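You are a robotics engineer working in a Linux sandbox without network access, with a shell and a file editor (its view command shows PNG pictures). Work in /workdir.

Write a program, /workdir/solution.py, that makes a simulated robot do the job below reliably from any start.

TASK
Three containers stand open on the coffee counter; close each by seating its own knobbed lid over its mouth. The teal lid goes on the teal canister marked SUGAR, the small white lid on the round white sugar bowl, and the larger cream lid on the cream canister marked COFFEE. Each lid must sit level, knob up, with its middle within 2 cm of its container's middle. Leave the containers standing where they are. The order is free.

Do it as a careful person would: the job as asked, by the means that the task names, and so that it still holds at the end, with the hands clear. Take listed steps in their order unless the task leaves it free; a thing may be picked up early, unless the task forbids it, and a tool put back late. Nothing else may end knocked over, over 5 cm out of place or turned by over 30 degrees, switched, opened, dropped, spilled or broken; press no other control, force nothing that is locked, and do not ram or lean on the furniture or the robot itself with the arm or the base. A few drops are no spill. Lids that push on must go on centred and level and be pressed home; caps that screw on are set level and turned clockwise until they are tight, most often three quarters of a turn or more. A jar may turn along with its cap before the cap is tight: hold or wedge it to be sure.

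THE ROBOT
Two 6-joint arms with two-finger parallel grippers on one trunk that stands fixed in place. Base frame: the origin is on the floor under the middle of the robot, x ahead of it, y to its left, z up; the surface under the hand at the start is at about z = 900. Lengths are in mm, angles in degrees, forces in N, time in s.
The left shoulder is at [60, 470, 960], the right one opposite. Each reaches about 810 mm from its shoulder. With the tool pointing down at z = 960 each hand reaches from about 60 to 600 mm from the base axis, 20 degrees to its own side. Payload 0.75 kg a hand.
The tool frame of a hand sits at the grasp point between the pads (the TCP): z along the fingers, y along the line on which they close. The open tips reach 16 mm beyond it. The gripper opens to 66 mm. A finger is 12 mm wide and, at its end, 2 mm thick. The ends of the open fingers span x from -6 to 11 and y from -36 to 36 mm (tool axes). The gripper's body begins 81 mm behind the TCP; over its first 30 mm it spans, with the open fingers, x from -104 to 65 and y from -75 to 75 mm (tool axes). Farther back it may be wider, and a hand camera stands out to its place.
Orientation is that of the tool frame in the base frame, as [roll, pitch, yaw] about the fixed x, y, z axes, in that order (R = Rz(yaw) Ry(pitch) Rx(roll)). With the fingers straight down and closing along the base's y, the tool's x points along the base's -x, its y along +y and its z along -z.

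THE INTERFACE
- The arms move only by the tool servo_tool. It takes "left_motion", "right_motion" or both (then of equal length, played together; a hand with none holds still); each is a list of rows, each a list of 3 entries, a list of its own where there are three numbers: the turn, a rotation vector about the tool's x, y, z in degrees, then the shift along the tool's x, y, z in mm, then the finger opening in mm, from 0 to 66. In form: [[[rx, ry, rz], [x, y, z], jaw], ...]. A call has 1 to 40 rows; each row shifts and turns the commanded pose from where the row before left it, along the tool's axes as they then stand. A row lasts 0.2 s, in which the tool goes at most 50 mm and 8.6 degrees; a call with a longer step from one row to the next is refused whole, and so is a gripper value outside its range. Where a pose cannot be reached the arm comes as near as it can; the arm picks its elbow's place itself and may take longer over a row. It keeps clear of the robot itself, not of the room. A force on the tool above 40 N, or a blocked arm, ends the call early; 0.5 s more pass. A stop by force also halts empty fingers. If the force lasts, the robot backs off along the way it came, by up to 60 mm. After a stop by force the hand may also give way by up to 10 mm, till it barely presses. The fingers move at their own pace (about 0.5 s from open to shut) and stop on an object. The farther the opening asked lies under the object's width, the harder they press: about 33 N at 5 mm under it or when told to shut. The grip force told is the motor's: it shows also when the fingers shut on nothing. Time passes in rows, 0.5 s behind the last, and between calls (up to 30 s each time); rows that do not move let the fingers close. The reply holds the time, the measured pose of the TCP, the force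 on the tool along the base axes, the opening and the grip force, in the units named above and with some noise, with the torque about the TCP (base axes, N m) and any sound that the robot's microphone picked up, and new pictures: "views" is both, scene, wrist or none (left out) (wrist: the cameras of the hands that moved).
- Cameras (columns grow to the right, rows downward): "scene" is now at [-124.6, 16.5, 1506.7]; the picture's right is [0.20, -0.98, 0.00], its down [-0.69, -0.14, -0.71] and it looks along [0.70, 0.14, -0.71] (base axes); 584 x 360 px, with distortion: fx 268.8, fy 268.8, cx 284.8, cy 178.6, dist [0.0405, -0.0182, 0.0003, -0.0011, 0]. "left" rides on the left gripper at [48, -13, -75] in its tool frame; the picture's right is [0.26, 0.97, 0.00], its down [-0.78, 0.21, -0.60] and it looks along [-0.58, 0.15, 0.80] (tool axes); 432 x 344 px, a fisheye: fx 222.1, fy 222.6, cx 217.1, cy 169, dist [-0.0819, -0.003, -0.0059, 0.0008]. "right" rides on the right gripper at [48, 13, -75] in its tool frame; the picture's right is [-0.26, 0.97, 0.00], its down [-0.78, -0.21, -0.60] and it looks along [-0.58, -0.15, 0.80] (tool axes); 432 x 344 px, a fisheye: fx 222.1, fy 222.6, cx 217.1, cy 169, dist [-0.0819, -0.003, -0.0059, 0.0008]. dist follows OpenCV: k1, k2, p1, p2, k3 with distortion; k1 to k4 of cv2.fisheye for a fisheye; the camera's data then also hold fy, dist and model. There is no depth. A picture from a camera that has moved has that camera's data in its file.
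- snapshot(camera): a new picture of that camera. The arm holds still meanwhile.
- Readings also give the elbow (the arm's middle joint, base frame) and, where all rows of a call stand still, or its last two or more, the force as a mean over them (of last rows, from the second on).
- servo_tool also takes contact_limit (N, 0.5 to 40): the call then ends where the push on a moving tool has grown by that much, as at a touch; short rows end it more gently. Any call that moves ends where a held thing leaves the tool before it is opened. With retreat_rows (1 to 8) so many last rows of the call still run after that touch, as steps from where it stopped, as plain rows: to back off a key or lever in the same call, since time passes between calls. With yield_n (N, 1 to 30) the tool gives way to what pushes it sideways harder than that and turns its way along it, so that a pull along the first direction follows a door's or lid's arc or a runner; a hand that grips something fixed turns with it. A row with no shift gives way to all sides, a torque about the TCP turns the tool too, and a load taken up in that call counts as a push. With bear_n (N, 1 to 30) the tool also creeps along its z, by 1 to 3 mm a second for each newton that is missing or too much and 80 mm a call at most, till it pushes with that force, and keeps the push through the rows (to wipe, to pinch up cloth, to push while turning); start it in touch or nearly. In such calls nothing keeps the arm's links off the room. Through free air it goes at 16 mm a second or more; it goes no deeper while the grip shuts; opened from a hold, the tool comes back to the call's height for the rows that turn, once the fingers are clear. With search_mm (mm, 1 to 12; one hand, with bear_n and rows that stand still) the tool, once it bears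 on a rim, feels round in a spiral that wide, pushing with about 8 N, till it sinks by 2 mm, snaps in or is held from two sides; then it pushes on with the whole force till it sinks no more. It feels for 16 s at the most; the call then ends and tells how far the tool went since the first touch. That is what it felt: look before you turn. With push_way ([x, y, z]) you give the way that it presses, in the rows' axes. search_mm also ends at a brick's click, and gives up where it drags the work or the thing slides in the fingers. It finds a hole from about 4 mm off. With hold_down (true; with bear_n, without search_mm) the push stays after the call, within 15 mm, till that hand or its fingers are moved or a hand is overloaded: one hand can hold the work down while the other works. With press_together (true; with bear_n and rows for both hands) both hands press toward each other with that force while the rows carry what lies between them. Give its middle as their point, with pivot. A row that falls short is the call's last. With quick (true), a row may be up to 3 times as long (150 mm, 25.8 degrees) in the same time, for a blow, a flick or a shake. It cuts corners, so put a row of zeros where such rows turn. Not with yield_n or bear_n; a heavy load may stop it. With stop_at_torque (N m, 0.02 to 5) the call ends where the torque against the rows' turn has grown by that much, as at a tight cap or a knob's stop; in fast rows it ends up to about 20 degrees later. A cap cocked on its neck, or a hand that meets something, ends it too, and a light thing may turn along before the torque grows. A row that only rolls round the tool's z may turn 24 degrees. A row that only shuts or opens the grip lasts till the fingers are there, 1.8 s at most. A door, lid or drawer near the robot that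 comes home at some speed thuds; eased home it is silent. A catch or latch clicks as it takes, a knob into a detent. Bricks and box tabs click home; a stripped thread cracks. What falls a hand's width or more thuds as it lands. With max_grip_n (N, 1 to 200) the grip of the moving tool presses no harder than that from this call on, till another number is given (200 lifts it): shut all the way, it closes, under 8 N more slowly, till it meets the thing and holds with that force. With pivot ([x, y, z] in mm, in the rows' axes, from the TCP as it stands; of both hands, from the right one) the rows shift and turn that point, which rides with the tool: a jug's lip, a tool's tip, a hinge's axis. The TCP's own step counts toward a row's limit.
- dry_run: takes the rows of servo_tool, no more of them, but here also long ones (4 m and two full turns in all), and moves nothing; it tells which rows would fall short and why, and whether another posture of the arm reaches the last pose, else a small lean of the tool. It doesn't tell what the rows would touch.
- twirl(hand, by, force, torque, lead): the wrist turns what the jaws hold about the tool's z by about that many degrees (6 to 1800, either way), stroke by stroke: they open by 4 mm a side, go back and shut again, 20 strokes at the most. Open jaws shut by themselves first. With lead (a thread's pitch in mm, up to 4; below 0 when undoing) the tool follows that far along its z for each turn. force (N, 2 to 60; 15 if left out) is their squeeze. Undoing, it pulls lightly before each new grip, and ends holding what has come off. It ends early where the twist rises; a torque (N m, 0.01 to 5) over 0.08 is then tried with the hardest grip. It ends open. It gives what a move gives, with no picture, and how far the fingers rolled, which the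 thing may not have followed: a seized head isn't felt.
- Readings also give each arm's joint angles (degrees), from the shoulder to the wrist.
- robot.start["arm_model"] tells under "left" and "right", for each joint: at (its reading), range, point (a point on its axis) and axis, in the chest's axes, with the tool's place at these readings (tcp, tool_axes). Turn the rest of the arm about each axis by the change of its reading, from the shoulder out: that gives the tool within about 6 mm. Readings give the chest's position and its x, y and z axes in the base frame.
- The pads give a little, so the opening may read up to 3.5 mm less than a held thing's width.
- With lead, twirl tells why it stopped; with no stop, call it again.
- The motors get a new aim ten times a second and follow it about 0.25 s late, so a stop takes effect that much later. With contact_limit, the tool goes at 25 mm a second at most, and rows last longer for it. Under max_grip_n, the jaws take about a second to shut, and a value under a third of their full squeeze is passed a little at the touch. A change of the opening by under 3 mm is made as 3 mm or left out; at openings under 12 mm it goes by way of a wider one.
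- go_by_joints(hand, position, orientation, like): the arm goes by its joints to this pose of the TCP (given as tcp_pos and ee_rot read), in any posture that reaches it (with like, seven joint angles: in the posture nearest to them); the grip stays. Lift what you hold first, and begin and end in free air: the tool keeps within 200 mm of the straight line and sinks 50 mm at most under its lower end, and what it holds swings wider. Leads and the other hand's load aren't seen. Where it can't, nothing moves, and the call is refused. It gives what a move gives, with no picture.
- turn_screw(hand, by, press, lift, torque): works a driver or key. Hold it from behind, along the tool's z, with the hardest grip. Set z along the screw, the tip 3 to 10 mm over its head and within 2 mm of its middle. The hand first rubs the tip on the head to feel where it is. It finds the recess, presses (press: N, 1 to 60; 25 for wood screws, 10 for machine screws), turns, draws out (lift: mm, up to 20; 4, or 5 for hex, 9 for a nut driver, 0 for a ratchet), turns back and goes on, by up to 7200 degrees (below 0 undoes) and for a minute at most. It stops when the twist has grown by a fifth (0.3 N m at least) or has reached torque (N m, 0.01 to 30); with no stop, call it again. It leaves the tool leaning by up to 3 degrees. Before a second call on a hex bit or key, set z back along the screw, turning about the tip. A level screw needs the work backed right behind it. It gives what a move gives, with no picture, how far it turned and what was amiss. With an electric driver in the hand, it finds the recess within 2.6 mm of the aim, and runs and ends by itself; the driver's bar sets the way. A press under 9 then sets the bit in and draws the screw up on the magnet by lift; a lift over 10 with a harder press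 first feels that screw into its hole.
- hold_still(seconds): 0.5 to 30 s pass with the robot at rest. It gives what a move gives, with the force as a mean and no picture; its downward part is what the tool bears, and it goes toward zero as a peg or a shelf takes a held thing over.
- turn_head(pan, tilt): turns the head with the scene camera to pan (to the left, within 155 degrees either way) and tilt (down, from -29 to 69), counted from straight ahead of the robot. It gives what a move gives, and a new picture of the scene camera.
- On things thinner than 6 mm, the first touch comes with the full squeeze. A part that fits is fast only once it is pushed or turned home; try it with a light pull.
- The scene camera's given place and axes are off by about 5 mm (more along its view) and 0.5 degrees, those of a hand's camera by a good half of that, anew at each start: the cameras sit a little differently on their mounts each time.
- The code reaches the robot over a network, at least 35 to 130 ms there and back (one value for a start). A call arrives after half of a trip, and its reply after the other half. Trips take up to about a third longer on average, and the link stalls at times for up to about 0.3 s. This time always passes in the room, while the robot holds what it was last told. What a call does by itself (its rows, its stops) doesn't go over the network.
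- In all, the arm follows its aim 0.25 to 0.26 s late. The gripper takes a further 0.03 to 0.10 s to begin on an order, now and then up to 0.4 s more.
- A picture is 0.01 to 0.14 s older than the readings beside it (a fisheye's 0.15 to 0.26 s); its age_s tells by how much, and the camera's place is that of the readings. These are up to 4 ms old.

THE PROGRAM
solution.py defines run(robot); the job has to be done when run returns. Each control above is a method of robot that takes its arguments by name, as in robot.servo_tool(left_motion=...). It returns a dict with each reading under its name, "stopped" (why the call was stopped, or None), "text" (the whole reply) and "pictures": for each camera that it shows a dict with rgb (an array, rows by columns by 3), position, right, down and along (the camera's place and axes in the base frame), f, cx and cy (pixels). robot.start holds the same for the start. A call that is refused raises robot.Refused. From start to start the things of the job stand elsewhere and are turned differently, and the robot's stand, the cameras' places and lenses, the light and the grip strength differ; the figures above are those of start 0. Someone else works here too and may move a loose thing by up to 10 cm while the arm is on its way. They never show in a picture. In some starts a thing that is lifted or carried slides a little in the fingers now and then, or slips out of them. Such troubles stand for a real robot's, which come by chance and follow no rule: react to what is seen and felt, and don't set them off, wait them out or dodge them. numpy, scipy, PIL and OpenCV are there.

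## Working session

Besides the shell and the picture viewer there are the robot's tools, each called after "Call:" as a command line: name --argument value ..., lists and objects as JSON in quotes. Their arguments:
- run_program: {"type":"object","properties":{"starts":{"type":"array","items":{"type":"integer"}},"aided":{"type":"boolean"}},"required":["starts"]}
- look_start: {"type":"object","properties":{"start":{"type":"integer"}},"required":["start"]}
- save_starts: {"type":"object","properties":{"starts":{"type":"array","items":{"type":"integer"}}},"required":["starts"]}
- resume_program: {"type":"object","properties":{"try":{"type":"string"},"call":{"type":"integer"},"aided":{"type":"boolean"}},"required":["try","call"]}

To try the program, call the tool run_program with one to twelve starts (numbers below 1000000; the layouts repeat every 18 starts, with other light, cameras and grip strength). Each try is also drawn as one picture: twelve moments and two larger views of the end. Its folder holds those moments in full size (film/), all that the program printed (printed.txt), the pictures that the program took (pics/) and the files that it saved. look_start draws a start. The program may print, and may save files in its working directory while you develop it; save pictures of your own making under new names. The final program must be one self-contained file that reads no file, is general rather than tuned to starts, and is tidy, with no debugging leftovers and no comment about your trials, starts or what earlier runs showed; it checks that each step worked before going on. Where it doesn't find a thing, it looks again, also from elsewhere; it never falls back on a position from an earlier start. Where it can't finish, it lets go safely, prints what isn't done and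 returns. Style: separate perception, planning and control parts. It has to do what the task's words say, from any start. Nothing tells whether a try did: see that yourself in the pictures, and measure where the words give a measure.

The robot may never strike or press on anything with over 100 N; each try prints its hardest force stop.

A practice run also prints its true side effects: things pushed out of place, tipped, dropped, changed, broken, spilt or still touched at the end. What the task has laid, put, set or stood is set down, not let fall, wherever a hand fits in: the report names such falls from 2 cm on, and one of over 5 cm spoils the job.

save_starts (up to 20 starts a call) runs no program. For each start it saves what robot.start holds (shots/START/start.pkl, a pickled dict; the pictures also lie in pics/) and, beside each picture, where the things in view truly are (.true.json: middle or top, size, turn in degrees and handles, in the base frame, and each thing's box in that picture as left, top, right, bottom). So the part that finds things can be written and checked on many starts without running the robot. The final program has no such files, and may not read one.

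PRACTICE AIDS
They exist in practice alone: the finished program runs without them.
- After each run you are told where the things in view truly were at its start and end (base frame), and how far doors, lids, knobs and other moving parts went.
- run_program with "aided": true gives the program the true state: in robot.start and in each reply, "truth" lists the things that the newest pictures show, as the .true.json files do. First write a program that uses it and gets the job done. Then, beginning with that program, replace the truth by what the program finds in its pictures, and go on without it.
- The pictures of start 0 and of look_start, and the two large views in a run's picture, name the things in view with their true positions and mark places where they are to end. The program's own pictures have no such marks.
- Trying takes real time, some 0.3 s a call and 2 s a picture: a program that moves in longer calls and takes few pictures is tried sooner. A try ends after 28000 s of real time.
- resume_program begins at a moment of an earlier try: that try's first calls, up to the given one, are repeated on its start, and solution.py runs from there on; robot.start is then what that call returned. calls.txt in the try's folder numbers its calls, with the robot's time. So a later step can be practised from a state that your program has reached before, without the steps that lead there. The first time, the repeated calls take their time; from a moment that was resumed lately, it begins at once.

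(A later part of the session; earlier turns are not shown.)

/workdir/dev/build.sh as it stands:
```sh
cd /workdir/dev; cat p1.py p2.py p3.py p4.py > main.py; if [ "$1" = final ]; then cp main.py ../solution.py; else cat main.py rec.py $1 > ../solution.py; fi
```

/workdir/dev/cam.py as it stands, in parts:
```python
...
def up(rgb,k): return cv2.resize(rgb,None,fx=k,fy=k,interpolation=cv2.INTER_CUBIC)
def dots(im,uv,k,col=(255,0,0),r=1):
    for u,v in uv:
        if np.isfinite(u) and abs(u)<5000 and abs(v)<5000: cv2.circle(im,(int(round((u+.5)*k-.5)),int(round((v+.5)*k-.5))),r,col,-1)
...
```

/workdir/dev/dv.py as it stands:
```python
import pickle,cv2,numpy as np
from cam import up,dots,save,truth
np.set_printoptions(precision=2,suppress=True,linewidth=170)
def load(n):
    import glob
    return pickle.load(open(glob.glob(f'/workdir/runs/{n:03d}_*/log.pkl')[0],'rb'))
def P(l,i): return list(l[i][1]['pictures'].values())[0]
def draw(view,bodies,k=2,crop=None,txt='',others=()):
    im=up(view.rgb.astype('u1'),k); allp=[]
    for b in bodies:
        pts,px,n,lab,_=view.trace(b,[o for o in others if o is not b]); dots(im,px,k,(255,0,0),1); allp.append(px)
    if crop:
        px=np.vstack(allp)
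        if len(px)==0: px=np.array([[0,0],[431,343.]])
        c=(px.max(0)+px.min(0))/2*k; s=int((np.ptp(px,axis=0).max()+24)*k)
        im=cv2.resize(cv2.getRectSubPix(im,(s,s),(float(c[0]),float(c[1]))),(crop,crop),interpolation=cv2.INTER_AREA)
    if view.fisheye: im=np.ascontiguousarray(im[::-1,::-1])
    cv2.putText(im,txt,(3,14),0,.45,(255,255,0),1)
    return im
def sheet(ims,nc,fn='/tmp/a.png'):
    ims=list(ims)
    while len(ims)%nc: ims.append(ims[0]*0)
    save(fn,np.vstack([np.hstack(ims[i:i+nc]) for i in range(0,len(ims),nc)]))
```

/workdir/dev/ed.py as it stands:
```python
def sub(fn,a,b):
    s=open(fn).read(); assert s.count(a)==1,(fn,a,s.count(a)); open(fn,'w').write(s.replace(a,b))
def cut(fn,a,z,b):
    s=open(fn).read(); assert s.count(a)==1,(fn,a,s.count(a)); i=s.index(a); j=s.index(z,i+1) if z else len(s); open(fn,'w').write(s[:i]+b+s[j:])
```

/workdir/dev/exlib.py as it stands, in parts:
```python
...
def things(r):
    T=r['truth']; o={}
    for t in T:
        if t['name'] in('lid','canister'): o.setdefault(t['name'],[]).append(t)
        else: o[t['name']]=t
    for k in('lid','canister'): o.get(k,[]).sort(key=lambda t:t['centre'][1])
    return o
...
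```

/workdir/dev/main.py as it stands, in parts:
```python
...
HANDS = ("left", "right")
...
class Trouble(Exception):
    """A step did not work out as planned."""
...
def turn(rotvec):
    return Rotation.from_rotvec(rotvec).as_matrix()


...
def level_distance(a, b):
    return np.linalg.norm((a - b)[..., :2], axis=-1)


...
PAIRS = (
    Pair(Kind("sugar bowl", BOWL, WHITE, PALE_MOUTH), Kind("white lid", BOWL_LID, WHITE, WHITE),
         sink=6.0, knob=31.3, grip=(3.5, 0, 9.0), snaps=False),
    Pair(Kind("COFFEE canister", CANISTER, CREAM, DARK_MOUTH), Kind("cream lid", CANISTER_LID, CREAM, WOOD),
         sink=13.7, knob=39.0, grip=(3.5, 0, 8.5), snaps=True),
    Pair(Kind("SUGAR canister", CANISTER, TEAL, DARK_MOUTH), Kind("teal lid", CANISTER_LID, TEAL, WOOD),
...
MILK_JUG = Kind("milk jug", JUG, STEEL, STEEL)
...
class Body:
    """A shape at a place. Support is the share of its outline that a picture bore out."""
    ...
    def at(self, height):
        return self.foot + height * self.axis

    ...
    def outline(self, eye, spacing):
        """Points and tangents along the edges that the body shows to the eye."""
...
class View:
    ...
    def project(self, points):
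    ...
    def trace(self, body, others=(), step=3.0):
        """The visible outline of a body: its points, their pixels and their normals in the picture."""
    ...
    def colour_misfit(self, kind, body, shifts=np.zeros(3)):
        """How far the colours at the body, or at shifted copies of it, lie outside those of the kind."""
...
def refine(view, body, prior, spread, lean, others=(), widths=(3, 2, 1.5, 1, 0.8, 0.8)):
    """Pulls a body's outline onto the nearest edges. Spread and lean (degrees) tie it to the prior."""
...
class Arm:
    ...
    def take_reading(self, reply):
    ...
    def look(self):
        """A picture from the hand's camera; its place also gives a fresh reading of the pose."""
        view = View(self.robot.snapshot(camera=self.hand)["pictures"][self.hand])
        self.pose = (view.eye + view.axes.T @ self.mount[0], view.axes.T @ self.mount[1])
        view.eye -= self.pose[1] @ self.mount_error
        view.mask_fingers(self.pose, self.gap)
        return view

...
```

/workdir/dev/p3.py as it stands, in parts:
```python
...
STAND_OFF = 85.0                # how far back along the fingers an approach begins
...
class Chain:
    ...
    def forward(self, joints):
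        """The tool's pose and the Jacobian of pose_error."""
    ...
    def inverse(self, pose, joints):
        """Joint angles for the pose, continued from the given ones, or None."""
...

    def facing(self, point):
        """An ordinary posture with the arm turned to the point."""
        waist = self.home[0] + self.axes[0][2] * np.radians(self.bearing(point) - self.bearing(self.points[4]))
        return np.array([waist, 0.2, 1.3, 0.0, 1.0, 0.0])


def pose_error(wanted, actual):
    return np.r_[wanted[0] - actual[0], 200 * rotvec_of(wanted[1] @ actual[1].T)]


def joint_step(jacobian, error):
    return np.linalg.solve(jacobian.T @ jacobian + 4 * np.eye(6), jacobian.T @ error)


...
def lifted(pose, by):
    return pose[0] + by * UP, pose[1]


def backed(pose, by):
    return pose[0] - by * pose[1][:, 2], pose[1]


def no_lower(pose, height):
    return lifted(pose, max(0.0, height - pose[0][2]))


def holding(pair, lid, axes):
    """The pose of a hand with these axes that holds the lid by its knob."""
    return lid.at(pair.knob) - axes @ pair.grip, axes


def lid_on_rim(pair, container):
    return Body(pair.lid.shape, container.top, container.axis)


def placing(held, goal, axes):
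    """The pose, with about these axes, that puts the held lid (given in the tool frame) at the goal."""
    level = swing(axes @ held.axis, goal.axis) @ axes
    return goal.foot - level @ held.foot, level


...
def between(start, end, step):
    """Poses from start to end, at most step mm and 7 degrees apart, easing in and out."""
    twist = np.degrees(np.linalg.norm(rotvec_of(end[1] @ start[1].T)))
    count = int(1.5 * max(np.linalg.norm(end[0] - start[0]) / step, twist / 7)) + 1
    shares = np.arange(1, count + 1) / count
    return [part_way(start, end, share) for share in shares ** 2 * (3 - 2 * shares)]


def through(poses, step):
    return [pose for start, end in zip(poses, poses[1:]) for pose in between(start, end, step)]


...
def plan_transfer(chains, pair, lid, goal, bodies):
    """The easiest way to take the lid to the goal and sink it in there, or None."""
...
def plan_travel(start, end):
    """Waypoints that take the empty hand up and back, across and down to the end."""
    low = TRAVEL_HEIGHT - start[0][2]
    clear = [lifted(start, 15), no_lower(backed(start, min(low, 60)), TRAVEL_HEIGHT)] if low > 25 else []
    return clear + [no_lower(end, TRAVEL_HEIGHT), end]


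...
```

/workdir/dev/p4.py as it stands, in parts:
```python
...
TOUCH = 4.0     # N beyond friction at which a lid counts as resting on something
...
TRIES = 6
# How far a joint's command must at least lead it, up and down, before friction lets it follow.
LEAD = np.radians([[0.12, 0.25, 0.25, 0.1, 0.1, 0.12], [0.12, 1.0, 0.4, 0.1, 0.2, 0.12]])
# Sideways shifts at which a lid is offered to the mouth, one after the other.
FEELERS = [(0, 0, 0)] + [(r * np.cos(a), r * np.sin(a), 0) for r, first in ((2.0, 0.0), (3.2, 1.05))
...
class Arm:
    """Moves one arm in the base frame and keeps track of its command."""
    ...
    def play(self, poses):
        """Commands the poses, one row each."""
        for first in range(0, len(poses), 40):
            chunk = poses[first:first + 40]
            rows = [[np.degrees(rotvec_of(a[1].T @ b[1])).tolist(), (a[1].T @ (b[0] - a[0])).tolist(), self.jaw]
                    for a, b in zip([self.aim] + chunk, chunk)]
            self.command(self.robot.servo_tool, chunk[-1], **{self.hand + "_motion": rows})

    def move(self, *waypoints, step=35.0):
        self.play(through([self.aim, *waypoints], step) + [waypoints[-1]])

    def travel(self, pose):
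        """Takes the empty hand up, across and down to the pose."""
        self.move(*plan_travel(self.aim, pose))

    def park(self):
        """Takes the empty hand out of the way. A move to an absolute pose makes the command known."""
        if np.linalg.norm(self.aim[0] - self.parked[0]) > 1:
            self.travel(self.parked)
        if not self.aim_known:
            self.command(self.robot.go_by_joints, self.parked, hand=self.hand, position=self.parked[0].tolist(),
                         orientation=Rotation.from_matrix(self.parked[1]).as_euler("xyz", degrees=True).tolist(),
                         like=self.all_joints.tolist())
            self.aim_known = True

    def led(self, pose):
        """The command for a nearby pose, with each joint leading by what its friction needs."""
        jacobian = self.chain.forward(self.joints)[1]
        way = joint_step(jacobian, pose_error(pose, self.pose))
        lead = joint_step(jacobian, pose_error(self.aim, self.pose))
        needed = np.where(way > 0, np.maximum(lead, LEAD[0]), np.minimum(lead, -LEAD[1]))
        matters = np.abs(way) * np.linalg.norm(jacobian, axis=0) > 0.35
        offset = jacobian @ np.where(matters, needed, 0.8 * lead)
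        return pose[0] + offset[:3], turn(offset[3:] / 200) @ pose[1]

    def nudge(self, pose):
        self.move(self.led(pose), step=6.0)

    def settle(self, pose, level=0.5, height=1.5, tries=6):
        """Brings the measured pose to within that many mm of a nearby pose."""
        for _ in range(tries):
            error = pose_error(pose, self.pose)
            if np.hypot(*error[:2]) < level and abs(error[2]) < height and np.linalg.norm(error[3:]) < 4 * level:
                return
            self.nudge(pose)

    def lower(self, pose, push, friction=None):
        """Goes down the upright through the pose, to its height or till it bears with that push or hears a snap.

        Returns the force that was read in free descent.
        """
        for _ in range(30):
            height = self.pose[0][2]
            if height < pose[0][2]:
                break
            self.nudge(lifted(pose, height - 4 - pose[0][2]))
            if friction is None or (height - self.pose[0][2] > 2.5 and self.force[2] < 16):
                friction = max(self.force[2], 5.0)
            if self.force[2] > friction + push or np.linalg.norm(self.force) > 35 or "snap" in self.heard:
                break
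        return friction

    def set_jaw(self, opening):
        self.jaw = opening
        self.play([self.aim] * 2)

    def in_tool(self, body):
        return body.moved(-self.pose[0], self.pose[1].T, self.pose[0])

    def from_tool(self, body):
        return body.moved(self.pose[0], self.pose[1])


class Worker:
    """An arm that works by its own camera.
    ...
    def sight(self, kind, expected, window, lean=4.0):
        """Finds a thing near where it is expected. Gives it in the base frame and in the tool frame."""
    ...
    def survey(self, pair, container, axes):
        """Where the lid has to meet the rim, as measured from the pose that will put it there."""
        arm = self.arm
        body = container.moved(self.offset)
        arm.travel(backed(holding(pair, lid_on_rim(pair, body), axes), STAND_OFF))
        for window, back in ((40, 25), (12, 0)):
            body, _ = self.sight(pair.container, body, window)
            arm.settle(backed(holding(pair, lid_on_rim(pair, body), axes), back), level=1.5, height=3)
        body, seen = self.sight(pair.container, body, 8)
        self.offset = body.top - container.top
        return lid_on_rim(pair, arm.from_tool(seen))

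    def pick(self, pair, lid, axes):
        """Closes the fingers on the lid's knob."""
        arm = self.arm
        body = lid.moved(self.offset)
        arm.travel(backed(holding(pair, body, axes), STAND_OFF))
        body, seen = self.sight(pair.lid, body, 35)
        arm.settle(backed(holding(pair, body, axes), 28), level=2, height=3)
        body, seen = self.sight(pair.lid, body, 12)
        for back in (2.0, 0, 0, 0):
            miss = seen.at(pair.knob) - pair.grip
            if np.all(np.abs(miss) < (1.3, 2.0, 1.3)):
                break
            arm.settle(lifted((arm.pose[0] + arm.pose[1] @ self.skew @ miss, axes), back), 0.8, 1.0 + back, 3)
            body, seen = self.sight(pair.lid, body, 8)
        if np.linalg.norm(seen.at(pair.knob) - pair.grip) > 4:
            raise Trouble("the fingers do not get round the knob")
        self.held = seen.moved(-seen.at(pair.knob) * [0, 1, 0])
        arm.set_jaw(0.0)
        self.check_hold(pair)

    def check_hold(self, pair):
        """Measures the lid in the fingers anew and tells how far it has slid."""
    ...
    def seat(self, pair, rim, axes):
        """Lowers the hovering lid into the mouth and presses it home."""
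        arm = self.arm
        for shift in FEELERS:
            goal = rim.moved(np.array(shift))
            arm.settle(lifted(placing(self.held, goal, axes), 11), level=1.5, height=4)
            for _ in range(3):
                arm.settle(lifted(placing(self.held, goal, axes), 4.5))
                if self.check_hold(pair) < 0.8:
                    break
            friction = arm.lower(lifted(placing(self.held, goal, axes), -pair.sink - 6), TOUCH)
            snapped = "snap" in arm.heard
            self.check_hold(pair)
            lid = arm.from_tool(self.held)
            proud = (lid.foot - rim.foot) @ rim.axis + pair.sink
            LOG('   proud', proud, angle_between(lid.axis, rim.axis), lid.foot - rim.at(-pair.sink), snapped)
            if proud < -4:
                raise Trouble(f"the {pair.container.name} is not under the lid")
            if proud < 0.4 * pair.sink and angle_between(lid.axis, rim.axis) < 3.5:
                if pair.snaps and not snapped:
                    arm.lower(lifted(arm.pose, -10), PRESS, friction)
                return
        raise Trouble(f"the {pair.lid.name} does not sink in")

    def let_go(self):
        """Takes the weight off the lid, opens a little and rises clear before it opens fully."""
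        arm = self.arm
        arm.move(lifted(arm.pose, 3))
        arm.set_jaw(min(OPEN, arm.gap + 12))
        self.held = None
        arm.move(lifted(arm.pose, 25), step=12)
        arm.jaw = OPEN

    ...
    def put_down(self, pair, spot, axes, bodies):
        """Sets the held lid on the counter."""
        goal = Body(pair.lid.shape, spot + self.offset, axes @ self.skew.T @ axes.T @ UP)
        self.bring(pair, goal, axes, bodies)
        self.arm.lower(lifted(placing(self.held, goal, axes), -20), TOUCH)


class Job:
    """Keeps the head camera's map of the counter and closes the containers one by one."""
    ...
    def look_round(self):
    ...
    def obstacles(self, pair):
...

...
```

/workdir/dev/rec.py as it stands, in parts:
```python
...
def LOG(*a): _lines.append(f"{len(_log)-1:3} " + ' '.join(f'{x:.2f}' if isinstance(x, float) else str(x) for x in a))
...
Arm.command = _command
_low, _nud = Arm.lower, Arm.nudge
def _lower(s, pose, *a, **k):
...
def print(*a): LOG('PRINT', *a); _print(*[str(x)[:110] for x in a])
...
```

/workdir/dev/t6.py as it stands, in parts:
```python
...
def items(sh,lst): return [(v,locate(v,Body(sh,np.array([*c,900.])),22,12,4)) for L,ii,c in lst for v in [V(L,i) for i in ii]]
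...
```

```bash
cd /workdir/runs; sed 's/  */ /g' $(ls -d */ | tail -1)dev.txt
```

```text
 0 mount [-4. 0.5 2.9]
 4 still [39.2 9.2 80.3 0.1 61.3 -0.8] [ 0.6 -1. -5.7] [0.3, 0.8, -0.0] [5.2 4.2 7. ]
 5 still [39.2 9.2 80.3 0.1 61.3 -0.8] [ 0.6 -1. -5.7] [0.3, 0.8, -0.0] [5.5 3.9 7.9]
 6 still [39.2 9.2 80.3 0.1 61.3 -0.8] [ 0.6 -1. -5.7] [0.3, 0.8, -0.0] [5. 3.7 7.3]
 7 still [39.2 9.2 80.3 0.1 61.3 -0.8] [ 0.6 -1. -5.7] [0.3, 0.8, -0.0] [4.7 4.1 7.2]
 8 still [39.2 9.2 80.3 0.1 61.3 -0.8] [ 0.6 -1. -5.7] [0.3, 0.8, -0.0] [3.8 3.1 6.4]
 9 still [39.2 9.2 80.3 0.1 61.3 -0.8] [ 0.6 -1. -5.7] [0.3, 0.8, -0.0] [4.8 3.8 7.7]
 10 hold [39.2 9.2 80.3 0.1 61.3 -0.8] [ 0.6 -1. -5.7] [0.3, 0.8, -0.0] [5.2 3.1 7.1]
 11 hold [39.2 9.2 80.3 0.1 61.3 -0.8] [ 0.6 -1. -5.7] [0.3, 0.8, -0.0] [4.9 3.4 7.3]
 12 hold [39.2 9.2 80.3 0.1 61.3 -0.8] [ 0.5 -1. -5.7] [0.3, 0.8, -0.0] [5.4 3.3 7.6]
 13 0.1 [39.2 9.3 80.3 0.1 61.3 -0.9] [ 0.5 -0.9 -5.6] [0.25, 0.8, -0.09] [ 1.1 -0.5 3.3]
 14 0.1 [39.2 9.3 80.3 0.1 61.3 -0.9] [ 0.5 -0.9 -5.5] [0.25, 0.8, -0.09] [-0.1 0.2 3.6]
 15 0.1 [39.2 9.3 80.3 0.1 61.3 -0.9] [ 0.5 -0.9 -5.4] [0.25, 0.8, -0.09] [-0.5 -0.5 3.8]
 16 0.1 [39.2 9.3 80.3 0.1 61.3 -0.9] [ 0.5 -0.9 -5.3] [0.25, 0.8, -0.09] [0.3 0.3 4.2]
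 17 0.1 [39.2 9.3 80.3 0.1 61.3 -0.9] [ 0.5 -0.9 -5.2] [0.25, 0.8, -0.09] [-0.3 0.1 3.6]
 18 0.1 [39.2 9.3 80.3 0.1 61.3 -0.9] [ 0.5 -0.9 -5.1] [0.25, 0.8, -0.09] [ 0.1 -1. 3.6]
 19 2 [39.2 9.2 80.4 0.1 61. -0.9] [ 0.8 -0.6 -3.5] [0.25, 0.7, -0.09] [3.1 3.1 6.6]
 20 2 [39.2 9.2 80.7 0.1 60.8 -0.9] [ 0.9 -0.5 -2.4] [0.25, 0.6, -0.09] [3.3 2. 7.3]
 21 2 [39.2 9.2 81.4 0.2 60.2 -0.9] [ 0.4 -0.8 -4.5] [0.25, 0.8, -0.09] [2.1 3. 6.1]
 22 2 [39.2 9.2 81.7 0.2 59.8 -0.9] [ 0.5 -0.8 -4.5] [0.25, 0.8, -0.09] [4.8 3.6 7.2]
 23 2 [39.2 9.2 81.9 0.2 59.5 -0.9] [ 0.5 -0.6 -3.2] [0.25, 0.6, -0.09] [2.9 2.7 7.4]
 24 2 [39.2 9.2 82.5 0.2 59.1 -0.9] [ 0.7 -0.5 -4.2] [0.25, 0.7, -0.09] [4.1 2.9 7.7]
 25 6x.5 [39.2 9.2 82.8 0.2 58.7 -0.9] [ 0.3 -0.8 -2.8] [0.25, 0.7, -0.09] [4.4 2.4 7.6]
 26 6x.5 [39.2 9.2 83.5 0.2 57.9 -0.9] [ 0.6 -0.8 -3. ] [0.25, 0.6, -0.09] [1.5 0.8 6.1]
 27 6x.5 [39.2 9.2 83.8 0.2 57.6 -0.9] [ 0.4 -0.7 -1.9] [0.25, 0.6, -0.09] [2.6 2.7 6.8]
 28 6x.5 [39.2 9.2 84.2 0.2 57.2 -0.9] [ 0.3 -0.5 -0.2] [0.25, 0.5, -0.09] [2.5 2.1 8.6]
 29 6x.5 [39.2 9.2 84.8 0.2 56.5 -0.9] [ 0.3 -0.7 -0.8] [0.25, 0.5, -0.09] [2. 1.7 6.3]
 30 6x.5 [39.2 9.4 85. 0.2 56.1 -0.9] [ 1.2 -0.2 -0. ] [0.25, 0.5, -0.09] [2.6 0.9 8. ]
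```

```bash
cd /workdir/runs; grep -hE "knob \[|STOP" 007_start*/dev.txt | sed 's/  */ /g; s/locate //; s/\[.*true//' | awk '{k=$2} k!=p||/STOP/{print} {p=k}' | cut -c1-120; cd ../dev; python3 - <<'E'
from dv import *
l=pickle.load(open('../runs/007_start8/log.pkl','rb'))
for i,(n,r) in enumerate(l):
    if r.get('stopped'):
        for j in (i-4,i-2,i): print(j,{k[5:]:v for k,v in l[j][1].items() if k in('left_tcp_pos','left_force','left_finger_gap','left_grip_force','left_joint angles')})
        last=i
ims=[np.ascontiguousarray(up(P(l,i)['rgb'],2)[::-1,::-1][100:600,130:730]) for i in (84,86,last-1)]
sheet(ims,3)
E
```

```text
 36 white lid  [336.0, 51.0, 919.0] 0 | knob [ 4.7 0.9 10. ] gap 18.6
 89 cream lid  [371.0, -251.0, 922.0] 0 | knob [ 4. -0.4 7.5] gap 19.8
146 teal lid  [372.0, 250.0, 922.0] 0 | knob [ 4.8 0.8 10.5] gap 19.8
 87 white lid  [260.0, -50.0, 919.0] 1 | knob [ 2.3 -1. 7.8] gap 18.4
170 cream lid  [320.0, -300.0, 922.0] 0 | knob [ 3.8 -0.5 7.9] gap 19.6
238 teal lid  [321.0, 201.0, 922.0] 0 | knob [3.6 0.7 9.1] gap 19.6
 86 white lid  [434.0, 9.0, 918.0] 1 | knob [4.8 0.7 9.9] gap 18.6
 87 STOP stopped in row 6 (left hand): the held thing left the tool; the commanded pose is now the measured one
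121 cream lid  [422.0, -202.0, 922.0] 0 | knob [ 7. 6.5 15.5] gap 19.9
167 teal lid  [424.0, 298.0, 923.0] 0 | knob [ 3. 0.8 11. ] gap 19.8
222 white lid  [433.0, 12.0, 918.0] 0 | knob [4. 0.7 8.1] gap 18.5
223 STOP stopped in row 7 (left hand): the held thing left the tool; the commanded pose is now the measured one
83 {'tcp_pos': [427.3, -0.5, 944.5], 'force': [-6.9, 12.0, -4.1], 'finger_gap': 66.0, 'grip_force': 0.0, 'joint angles': [62.9, 35.8, 0.0, 68.8, -41.8, 57.6, 74.7]}
85 {'tcp_pos': [427.9, -2.9, 946.8], 'force': [-0.3, 0.6, -0.7], 'finger_gap': 18.6, 'grip_force': 27.7, 'joint angles': [62.8, 35.8, 0.0, 68.5, -41.6, 57.1, 74.6]}
87 {'tcp_pos': [429.5, -1.4, 1018.4], 'force': [1.0, -3.2, 2.6], 'finger_gap': 0.0, 'grip_force': 21.8, 'joint angles': [63.2, 35.8, 0.0, 54.5, -38.3, 71.2, 62.7]}
219 {'tcp_pos': [424.6, -1.8, 944.6], 'force': [-5.9, 11.4, -4.8], 'finger_gap': 65.8, 'grip_force': 0.0, 'joint angles': [64.5, 35.1, 0.0, 72.8, -50.4, 55.3, 82.3]}
221 {'tcp_pos': [425.4, -1.8, 945.2], 'force': [-3.6, 6.4, 0.5], 'finger_gap': 18.5, 'grip_force': 28.1, 'joint angles': [64.5, 35.1, 0.0, 72.8, -50.6, 55.3, 82.4]}
223 {'tcp_pos': [426.5, -2.6, 1021.1], 'force': [3.5, -7.2, 3.0], 'finger_gap': 0.0, 'grip_force': 21.2, 'joint angles': [65.0, 34.0, 0.0, 59.8, -45.5, 67.8, 67.9]}
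```

View /tmp/a.png

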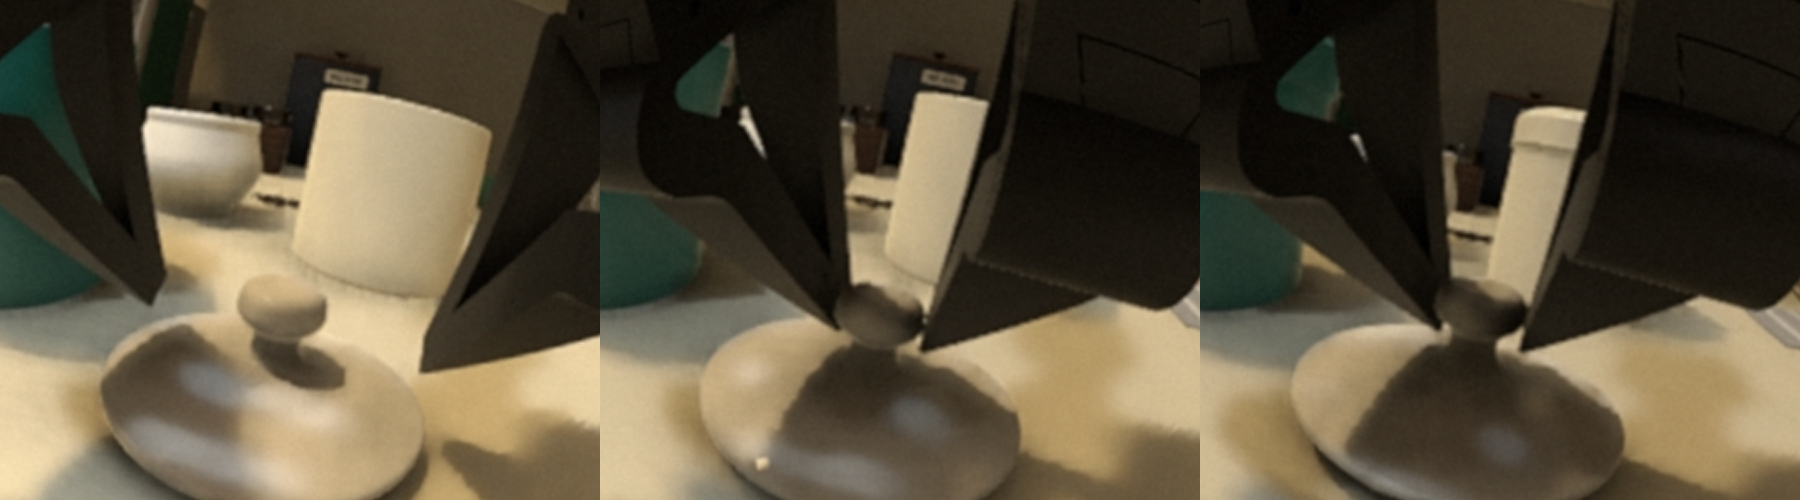

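```bash
cd /workdir/dev && python3 - <<'E'
from ed import *
cut('p4.py',"# How far a joint's command","# Sideways shifts","")
sub('p3.py','''    def facing(self''','''    def slack(self, pose):
        """Between these bounds a joint's command can lie off its angle without friction letting it move."""
        load = level_distance(backed(pose, 130)[0], self.shoulder) / 600
        return np.radians([[-0.06, -2.7 * load, -0.65, 0, -0.15, 0], [0.06, 0.2 - 0.6 * load, -0.1, 0, -0.1, 0]])

    def commands(self, poses, aim, joints):
        """Commands, going on from the aim, that lead the soft joints along the poses."""
        joints = self.reach(poses[0], joints)
        first = lead = self.reach(aim, joints) - joints
        path, leads = [joints], []
        for pose in poses[1:]:
            path.append(self.reach(pose, path[-1]))
            way, (low, high) = path[-1] - path[-2], self.slack(pose)
            moving = np.abs(way) > 0.08 * np.abs(way[:3]).max()
            lead = np.where(moving, np.where(way > 0, high, low), np.clip(lead, low, high))
            leads.append(lead)
        run_up = np.linspace(first, leads[0], 2 + int(np.abs(leads[0] - first).max() / 0.02))[1:]
        padded = np.array([leads[0], *leads, lead, lead])
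        leads = np.vstack([run_up, (padded[:-2] + padded[1:-1] + padded[2:]) / 3])
        path = path[:1] * len(run_up) + path[1:] + path[-1:]
        return [self.forward(joints + lead)[0] for joints, lead in zip(path, leads)]

    def reach(self, pose, joints):
        joints = self.inverse(pose, joints)
        if joints is None:
            raise Trouble("the way leads out of reach")
        return joints

    def facing(self''')
sub('p3.py','twist / 7)) + 1','twist / 6.5)) + 1')
sub('p3.py','and 7 degrees','and 6.5 degrees')
cut('p4.py','    def move(self','    def park','''    def move(self, *waypoints, step=35.0):
        aims = self.chain.commands([self.pose] + through([self.pose, *waypoints], step), self.aim, self.joints)
        self.play(aims + aims[-1:])

    def travel(self, pose):
        """Takes the empty hand up, across and down to the pose."""
        self.move(*plan_travel(self.pose, pose))

''')
sub('p4.py','if np.linalg.norm(self.aim[0] - self.parked[0]) > 1:','if np.linalg.norm(self.pose[0] - self.parked[0]) > 25:')
cut('p4.py','    def led(self','    def set_jaw','''    def nudge(self, pose):
        """A small, slow move that builds on how far the command leads the hand at present."""
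        jacobian = self.chain.forward(self.joints)[1]
        way = joint_step(jacobian, pose_error(pose, self.pose))
        lead = joint_step(jacobian, pose_error(self.aim, self.pose))
        low, high = self.chain.slack(pose)
        moving = np.abs(way) * np.linalg.norm(jacobian, axis=0) > 0.8
        offset = jacobian @ np.where(moving, np.where(way > 0, np.maximum(lead, high), np.minimum(lead, low)), lead)
        start, end = ((p + offset[:3], turn(offset[3:] / 200) @ axes) for p, axes in (self.pose, pose))
        self.play(between(self.aim, start, 12.0) + between(start, end, 2.5) + [end])

    def settle(self, pose, level=0.7, height=1.5):
        """Comes down to within that many mm of the pose, in shrinking steps so that no joint has to turn back."""
        for _ in range(7):
            error = pose_error(pose, self.pose)
            above = -error[2]
            centred = np.hypot(*error[:2]) < level and np.linalg.norm(error[3:]) < 4 * level
            if above < (height if centred else -height / 2):
                return
            self.nudge(lifted(pose, min(above - 0.8, 0.35 * above)))

    def lower(self, pose):
        """Goes down the upright through the pose, to its height or till the hand is borne up."""
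        heights = [self.pose[0][2]]
        while heights[-1] > pose[0][2] and "snap" not in self.heard:
            self.nudge(lifted(pose, heights[-1] - 3 - pose[0][2]))
            heights.append(self.pose[0][2])
            if self.force[2] > TOUCH or (len(heights) > 3 and heights[-4] - heights[-1] < 1.5):
                return

    def press(self):
        """Presses straight down, harder and harder, till something snaps or the force is at its limit."""
        start = self.pose
        for _ in range(24):
            if "snap" in self.heard or np.linalg.norm(self.force) > PRESS or self.pose[0][2] < start[0][2] - 12:
                return
            self.nudge(lifted(start, self.pose[0][2] - 3.5 - start[0][2]))

''')
cut('p4.py','TOUCH = ','TRIES','''TOUCH = 17.0    # force reading, friction included, at which a lid surely rests on something
PRESS = 36.0    # force reading up to which a lid is pressed home
''')
cut('p4.py','        for window, back in ((40','        self.offset = body.top','''        body, _ = self.sight(pair.container, body, 40)
        arm.move(lifted(holding(pair, lid_on_rim(pair, body), axes), 20), step=15)
        body, _ = self.sight(pair.container, body, 12)
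        arm.settle(holding(pair, lid_on_rim(pair, body), axes), level=2, height=4)
        body, seen = self.sight(pair.container, body, 8)
''')
cut('p4.py','        arm.settle(backed(holding(pair, body, axes), 28)','        self.held = seen.moved','''        for _ in range(3):
            arm.move(lifted(holding(pair, body, axes), 24), step=15)
            body, seen = self.sight(pair.lid, body, 12)
            for above, level, height in ((6, 2.0, 3.0), (0, 0.9, 0.8)):
                miss = seen.at(pair.knob) - pair.grip
                arm.settle(lifted((arm.pose[0] + arm.pose[1] @ self.skew @ miss, axes), above), level, height)
                body, seen = self.sight(pair.lid, body, 8)
            LOG('   miss', seen.at(pair.knob) - pair.grip)
            if np.linalg.norm(seen.at(pair.knob) - pair.grip) < 3:
                break
        else:
            raise Trouble("the fingers do not get round the knob")
''')
cut('p4.py','            arm.settle(lifted(placing(self.held, goal, axes), 11)','            snapped =','''            if arm.pose[0][2] < placing(self.held, goal, axes)[0][2] + 12:
                arm.move(no_lower(arm.pose, placing(self.held, goal, axes)[0][2] + 20), step=8)
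            for above, level in ((8, 1.5), (3, 0.7)):
                self.check_hold(pair)
                arm.settle(lifted(placing(self.held, goal, axes), above), level, height=2.5)
            arm.lower(lifted(placing(self.held, goal, axes), -pair.sink - 6))
''')
sub('p4.py','''                if pair.snaps and not snapped:
                    arm.lower(lifted(arm.pose, -10), PRESS, friction)''','''                if pair.snaps:
                    arm.press()''')
sub('p4.py','axes), -20), TOUCH)','axes), -20))')
sub('p4.py','''        arm.move(lifted(arm.pose, 3))
''','''        arm.ease()
''')
sub('p4.py','''    def set_jaw''','''    def ease(self):
        """Moves the command to where the hand neither presses nor pulls."""
        offset = self.chain.forward(self.joints)[1] @ self.chain.slack(self.pose).mean(0)
        self.play(between(self.aim, (self.pose[0] + offset[:3], turn(offset[3:] / 200) @ self.pose[1]), 15.0))

    def set_jaw''')
cut('rec.py','_low, _nud','_chk =','''_nud = Arm.nudge
def _nudge(s, p):
    _nud(s, p); LOG('   ' + _tb.extract_stack()[-2].name, s.pose[0] - p[0], s.aim[0] - s.pose[0], s.force.round(), float(s.pose[0][2]))
Arm.nudge = _nudge
''')
E
cat > x2.py <<'E'
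def _run(robot):
    job=Job(robot); job.look_round(); P0=PAIRS[0]
    lid,c=job.things[P0.lid],job.things[P0.container]
    plan=plan_transfer(job.chains,P0,lid,lid_on_rim(P0,c),job.obstacles(P0)); w=job.workers[plan.hand]; a=w.arm
    a.travel(backed(holding(P0,lid,plan.pick),STAND_OFF)); a.travel=lambda p:a.move(lifted(a.pose,10),p)
    for g in ((3.5,0,9),(1.5,0,9),(1.5,0,7),(0,0,9),(3.5,0,6),(1.5,0,11),(5.5,0,6),(3.5,0,9)):
        P=replace(P0,grip=g); LOG('GRIP',g)
        try:
            w.pick(P,lid,plan.pick); p=a.pose
            a.move(lifted(p,15),lifted(p,30),step=25); w.check_hold(P)
            a.settle(lifted(p,3),2,3); a.lower(lifted(p,-8)); w.check_hold(P)
        except Trouble as t: LOG('trouble',t)
        if w.held: w.let_go()
E
sh build.sh x2.py; cat > v.sh <<'E'
cd /workdir/runs; sed 's/ [0-9]\.[0-9]s//; s/  */ /g; s/\[ /[/g; s/locate //; s/array//' $1/dev.txt
E
```

```text
(no output)
```

Call:
run_program --starts '[8]' --aided true

```text
start 8: the program ran to its end; ended at 286 s after 204 calls; force stops 0; side effects: none; picture: runs/009_start8/film.png
truly, at the start (base frame, mm): lid middle [420.0, 300.0, 922.0], turned -90.0 degrees; canister middle [466.0, 135.0, 945.0], turned -172.0 degrees; sugar bowl lid middle [433.0, 12.0, 918.0], turned -22.0 degrees; sugar bowl middle [624.0, 117.0, 932.0], turned -78.0 degrees; lid middle [420.0, -200.0, 922.0], turned -90.0 degrees; canister middle [593.0, -12.0, 945.0], turned 14.0 degrees
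truly, at the end (base frame, mm): lid middle [420.0, 300.0, 922.0], turned -90.0 degrees; canister middle [466.0, 135.0, 945.0], turned -172.0 degrees; sugar bowl lid middle [432.0, 11.0, 918.0], turned -17.0 degrees; sugar bowl middle [624.0, 117.0, 932.0], turned -78.0 degrees; lid middle [420.0, -200.0, 922.0], turned -90.0 degrees; canister middle [593.0, -12.0, 945.0], turned 14.0 degrees; bar cloth middle [668.0, -253.0, 901.0], its own corners [[589.0, -168.0, 901.0], [584.0, -327.0, 901.0], [743.0, -334.0, 903.0], [748.0, -175.0, 901.0]], 100% lying open; milk jug middle [615.0, 337.0, 955.0], turned -118.0 degrees; top coffee cabinet drawer middle [555.0, 400.0, 771.0], slid to 0.0 (shut 0.0, open 475.0)
truly, parts that move: top coffee cabinet drawer slides from 0 (shut) to 475 (open) mm: 0 at the start, 0 to 0 on the way, 0 at the end
```

```bash
cd /workdir/runs; d=$(ls | tail -1); sh ../dev/v.sh $d | head -32 | cut -c1-130; sh ../dev/v.sh $d | grep -E "GRIP|knob|trouble|miss" | sed 's/\[.*true//' | cut -c1-100
```

```text
 0 mount [1.1 1.7 -0.2]
 0 mount [-4. 0.5 2.9]
 5 found SUGAR canister [466. 136.] 0.92; teal lid [420. 301.] 0.91; COFFEE canister [590. -12.] 0.87; sugar bowl [624. 116.] 0.77
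 5 found milk jug [618. 345.] 0.71
 5 plan white lid ('left', 48, 6.6, [45, -15]) t 12.70
 6 GRIP (3.5, 0, 9)
 8 white lid [434. -3.6 906.5] d [1.4 -17.5 6.5] ax [-2.5 -2.2] 0.85 true [433.0, 12.0, 918.0] 0
 10 white lid [433.5 -0.1 905.9] d [0.6 4.7 0.9] ax [-3.2 -1.8] 0.81 true [433.0, 12.0, 918.0] 0
 11 settle [0.1 -0.9 -2.6] [1.3 1.1 28.2] [10. -24. -1.] 954.80
 12 settle [0.1 -0.7 0.6] [1.2 1.5 27.7] [9. -23. -1.] 953.20
 13 white lid [431.3 0.1 905.3] d [-1.3 0.7 -0.3] ax [-2.6 -2. ] 0.81 true [433.0, 12.0, 918.0] 0
 14 settle [0.5 1.2 -0.8] [-0.7 -0.7 2.8] [2. -5. 6.] 947.20
 15 settle [1.2 0.9 -0.7] [-0.6 -4.1 8. ] [-6. 15. 0.] 945.20
 16 settle [-0.1 0.3 -1.3] [-0.5 -4.4 9.3] [-9. 21. -1.] 943.10
 17 white lid [430.3 -0.7 905. ] d [-0.5 -0.5 -0.4] ax [-2.6 -1.9] 0.73 true [433.0, 12.0, 918.0] 0
 17 miss [-1.1 -0.7 -1.3]
 19 white lid [429.6 -1.4 905.6] d [-0.1 0.2 -0.2] ax [-1.5 -1.1] 0.60 true [433.0, 12.0, 919.0] 1 | knob [2.3 0.6 8.1] gap 18.4
 21 white lid [427.8 -0.7 927.8] d [0. -0. 0.1] ax [-1.1 -1.3] 0.56 true [430.0, 12.0, 941.0] 1 | knob [2.3 0.5 8. ] gap 18.4
 22 settle [-0.2 -0.8 0. ] [1.1 0.4 4.4] [-0. -3. 5.] 953.70
 23 settle [-0.2 -0.9 -1.8] [1.3 1.2 22.8] [8. -19. 0.] 947.50
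 24 lower [-0.5 0.2 -0.8] [1.6 1.5 0.9] [-3. 3. 6.] 943.70
 25 lower [1. -0.5 3.4] [2.1 -1.3 3.3] [-5. 7. 6.] 944.10
 26 lower [1.3 -0.6 3. ] [-0.7 -1.8 0.3] [-3. 5. 7.] 944.10
 27 lower [1.1 -0.7 2.9] [-2.5 0.4 -5.2] [3. -3. 8.] 944.00
 28 white lid [431.1 -2.4 906. ] d [0.1 -0.1 0. ] ax [-2.3 -0.6] 0.63 true [434.0, 11.0, 919.0] 1 | knob [2.3 0.6 7.9] gap 18.4
 31 GRIP (1.5, 0, 9)
 33 white lid [434.5 -5.4 906.9] d [-2.1 -22.3 3.9] ax [-2.3 -1.8] 0.82 true [434.0, 11.0, 918.0] 0
 35 white lid [433.9 -0.6 905.3] d [0.4 5.6 0.1] ax [-3. -1.9] 0.82 true [434.0, 11.0, 918.0] 0
 36 settle [0.1 -0.6 -2.3] [1.3 0.5 28.6] [7. -20. -2.] 953.00
 37 settle [0.4 -1. 2.2] [0.9 1.2 26.4] [9. -22. -0.] 953.00
 38 settle [1.3 1.7 -1.2] [-0.5 -0.5 27.5] [10. -23. -1.] 949.60
 39 settle [0.5 0.9 -0.7] [-0.1 -4.4 8.3] [-3. 7. 2.] 948.10
 6 GRIP (3.5, 0, 9)
 17 miss [-1.1 -0.7 -1.3]
 19 white lid  [433.0, 12.0, 919.0] 1 | knob [2.3 0.6 8.1] gap 18.4
 21 white lid  [430.0, 12.0, 941.0] 1 | knob [2.3 0.5 8. ] gap 18.4
 28 white lid  [434.0, 11.0, 919.0] 1 | knob [2.3 0.6 7.9] gap 18.4
 31 GRIP (1.5, 0, 9)
 45 miss [-3.4 -0.9 -1.6]
 52 miss [-0.2 -2.1 -1.1]
 54 white lid  [434.0, 12.0, 919.0] 1 | knob [2.1 0.6 7.9] gap 18.4
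 56 white lid  [433.0, 11.0, 942.0] 1 | knob [2.1 0.6 7.8] gap 18.4
 63 white lid  [434.0, 12.0, 919.0] 1 | knob [2.1 0.6 7.9] gap 18.4
 66 GRIP (1.5, 0, 7)
 77 miss [-1.7 0.9 -0.7]
 79 white lid  [434.0, 11.0, 919.0] 1 | knob [2.9 0.6 6.7] gap 18.3
 81 trouble the white lid is not seen in the fingers
 84 GRIP (0, 0, 9)
 95 miss [-2.9 -0.7 -2.6]
103 miss [-1.4 -1.3 -2. ]
105 white lid  [434.0, 12.0, 919.0] 1 | knob [1.4 0.7 8.4] gap 18.4
107 white lid  [432.0, 12.0, 940.0] 1 | knob [1.4 0.7 8.2] gap 18.4
115 white lid  [434.0, 12.0, 919.0] 1 | knob [1.4 0.7 8.4] gap 18.4
118 GRIP (3.5, 0, 6)
128 miss [-0.7 -1.2 -0.7]
130 white lid  [434.0, 13.0, 918.0] 0 | knob [4.4 0.6 5.4] gap 18.2
132 trouble the white lid is not seen in the fingers
135 GRIP (1.5, 0, 11)
147 miss [-1.2 -1.8 -1.4]
149 white lid  [434.0, 15.0, 918.0] 1 | knob [0.4 0.6 9.6] gap 18.4
151 white lid  [434.0, 16.0, 941.0] 1 | knob [0.5 0.7 9.4] gap 18.4
159 white lid  [435.0, 14.0, 918.0] 0 | knob [0.4 0.6 9.6] gap 18.4
162 GRIP (5.5, 0, 6)
172 miss [-1. -0.8 -1.7]
174 white lid  [436.0, 15.0, 918.0] 0 | knob [5. 0.6 4.6] gap 18.2
176 trouble the white lid is not seen in the fingers
179 GRIP (3.5, 0, 9)
190 miss [-0.3 -0.2 -1. ]
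192 white lid  [431.0, 13.0, 918.0] 0 | knob [2.7 0.6 7.6] gap 18.3
194 white lid  [430.0, 12.0, 941.0] 1 | knob [2.6 0.6 7.7] gap 18.3
201 white lid  [432.0, 11.0, 918.0] 0 | knob [2.7 0.6 7.6] gap 18.3
```

```bash
cd /workdir/dev && python3 - <<'E'
from ed import *
cut('p4.py','    def nudge(self','    def settle','''    def nudge(self, pose):
        self.play(self.chain.fine_commands(self.pose, pose, self.aim, self.joints))

''')
sub('p4.py','np.linalg.norm(error[3:]) < 4 * level','np.linalg.norm(error[3:]) < 7')
sub('p3.py','''    def reach(self''','''    def fine_commands(self, start, end, aim, joints):
        """Commands for a small, slow move, which build on how far the aim leads the joints at present."""
        joints = self.reach(start, joints)
        jacobian, error = self.forward(joints)[1], pose_error(end, start)
        way, lead = joint_step(jacobian, error), self.reach(aim, joints) - joints
        if -0.01 < way[1] < 0:    # rather than turn the sticky shoulder back a little, let the wrist make up for it
            weights = np.repeat([1, 0.15], 3)
            way = joint_step(weights[:, None] * jacobian * [1, 0, 1, 1, 1, 1], weights * error)
        low, high = self.slack(end)
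        moving = np.abs(way) * np.linalg.norm(jacobian, axis=0) > 0.8
        lead = np.where(moving, np.where(way > 0, np.maximum(lead, high), np.minimum(lead, low)), lead)
        first, last = self.forward(joints + lead)[0], self.forward(joints + lead + way)[0]
        return between(aim, first, 12.0) + between(first, last, 2.5) + [last]

    def reach(self''')
E
sh build.sh; cat > ds.py <<'E'
import main; from main import *; from dv import *
import glob
KINDS={k.name:k for p in PAIRS for k in (p.container,p.lid,p.closed)}; KINDS['milk jug']=MILK_JUG
def cases(pats):
    out=[]
    for d in sorted(sum((glob.glob('../runs/'+p) for p in pats),[])):
        l=pickle.load(open(d+'/log.pkl','rb'))
        class R: start=l[0][1]
        A={h:Arm(R,h) for h in HANDS}
        for i,name,foot,axis,res,args in pickle.load(open(d+'/fits.pkl','rb')):
            h=list(l[i][1]['pictures'])[0]
            if h=='scene': continue
            a=A[h]; a.take_reading([r for n,r in l[:i+1] if 't' in r][-1]); R.snapshot=lambda camera:l[i][1]
            v=a.look(); k=KINDS[name]
            out.append(dict(id=d.split('/')[-1].replace('_start','/')+f':{i}',view=v,kind=k,guess=Body(k.shape,foot,axis),fit=res and Body(k.shape,*res),args=args,pose=a.pose,gap=a.gap,truth=l[i][1].get('truth')))
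    return out
def tile(v,b,txt,size=320,others=()):
    k=4; im=up((255*(np.clip(v.rgb-25,0,255)/255)**.7).astype('u1'),k); px=v.trace(b,others)[1]; dots(im,px,k,(255,0,0),2 if v.fisheye else 1)
    px=v.project(b.outline(v.eye,4)[0]); c=(px.max(0)+px.min(0))/2*k; s=min(int((np.ptp(px,axis=0).max()+30)*k),1700)
    im=cv2.resize(cv2.getRectSubPix(im,(s,s),(float(c[0]),float(c[1]))),(size,size),interpolation=cv2.INTER_AREA)
    if v.fisheye: im=np.ascontiguousarray(im[::-1,::-1])
    cv2.putText(im,txt,(3,14),0,.45,(255,255,0),1); return im
E
python3 - <<'E'
from ds import *
C=cases(['007*','009*'])
for c in C:
    g=c['fit'] or c['guess']; c['b']=refine(c['view'],g,g,8,6); c['m']=float(c['view'].colour_misfit(c['kind'],c['b']))
for n in KINDS:
  for held in (0,1):
    x=[(c['b'].support,c['m']) for c in C if c['kind'].name==n and (c['gap']<40)==held]
    if x: print(n,held,len(x),np.percentile(x,[0,10,50,90,100],axis=0).T.tolist().__repr__().replace('0000','')[:0],np.percentile(x,[0,10,50,90,100],axis=0).T.ravel())
C.sort(key=lambda c:c['b'].support-2*c['m']); sel=C[:30:4]+[c for c in C if c['id'] in('007/8:121','007/8:125','007/8:119','007/8:137')]
sheet([tile(c['view'],c['b'],f"{c['id']} {c['b'].support:.2f} {c['m']:.2f}",400) for c in sel],4)
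E
```

```text
sugar bowl 0 18  [0.67 0.71 0.76 0.8  0.81 0.   0.   0.   0.   0.03]
white lid 0 71  [0.63 0.74 0.81 0.85 0.86 0.   0.   0.   0.01 0.09]
white lid 1 41  [0.73 0.75 0.81 0.87 0.91 0.   0.   0.1  0.14 0.15]
COFFEE canister 0 9  [0.83 0.83 0.9  0.92 0.93 0.   0.   0.   0.   0.  ]
cream lid 0 13  [0.72 0.74 0.8  0.83 0.85 0.   0.   0.   0.   0.  ]
cream lid 1 16  [0.57 0.77 0.87 0.88 0.9  0.   0.   0.03 0.07 0.1 ]
SUGAR canister 0 9  [0.82 0.83 0.87 0.88 0.88 0.   0.   0.   0.06 0.07]
teal lid 0 14  [0.83 0.84 0.9  0.96 0.97 0.   0.   0.   0.04 0.05]
teal lid 1 15  [0.78 0.81 0.84 0.89 0.92 0.   0.01 0.07 0.11 0.11]
```

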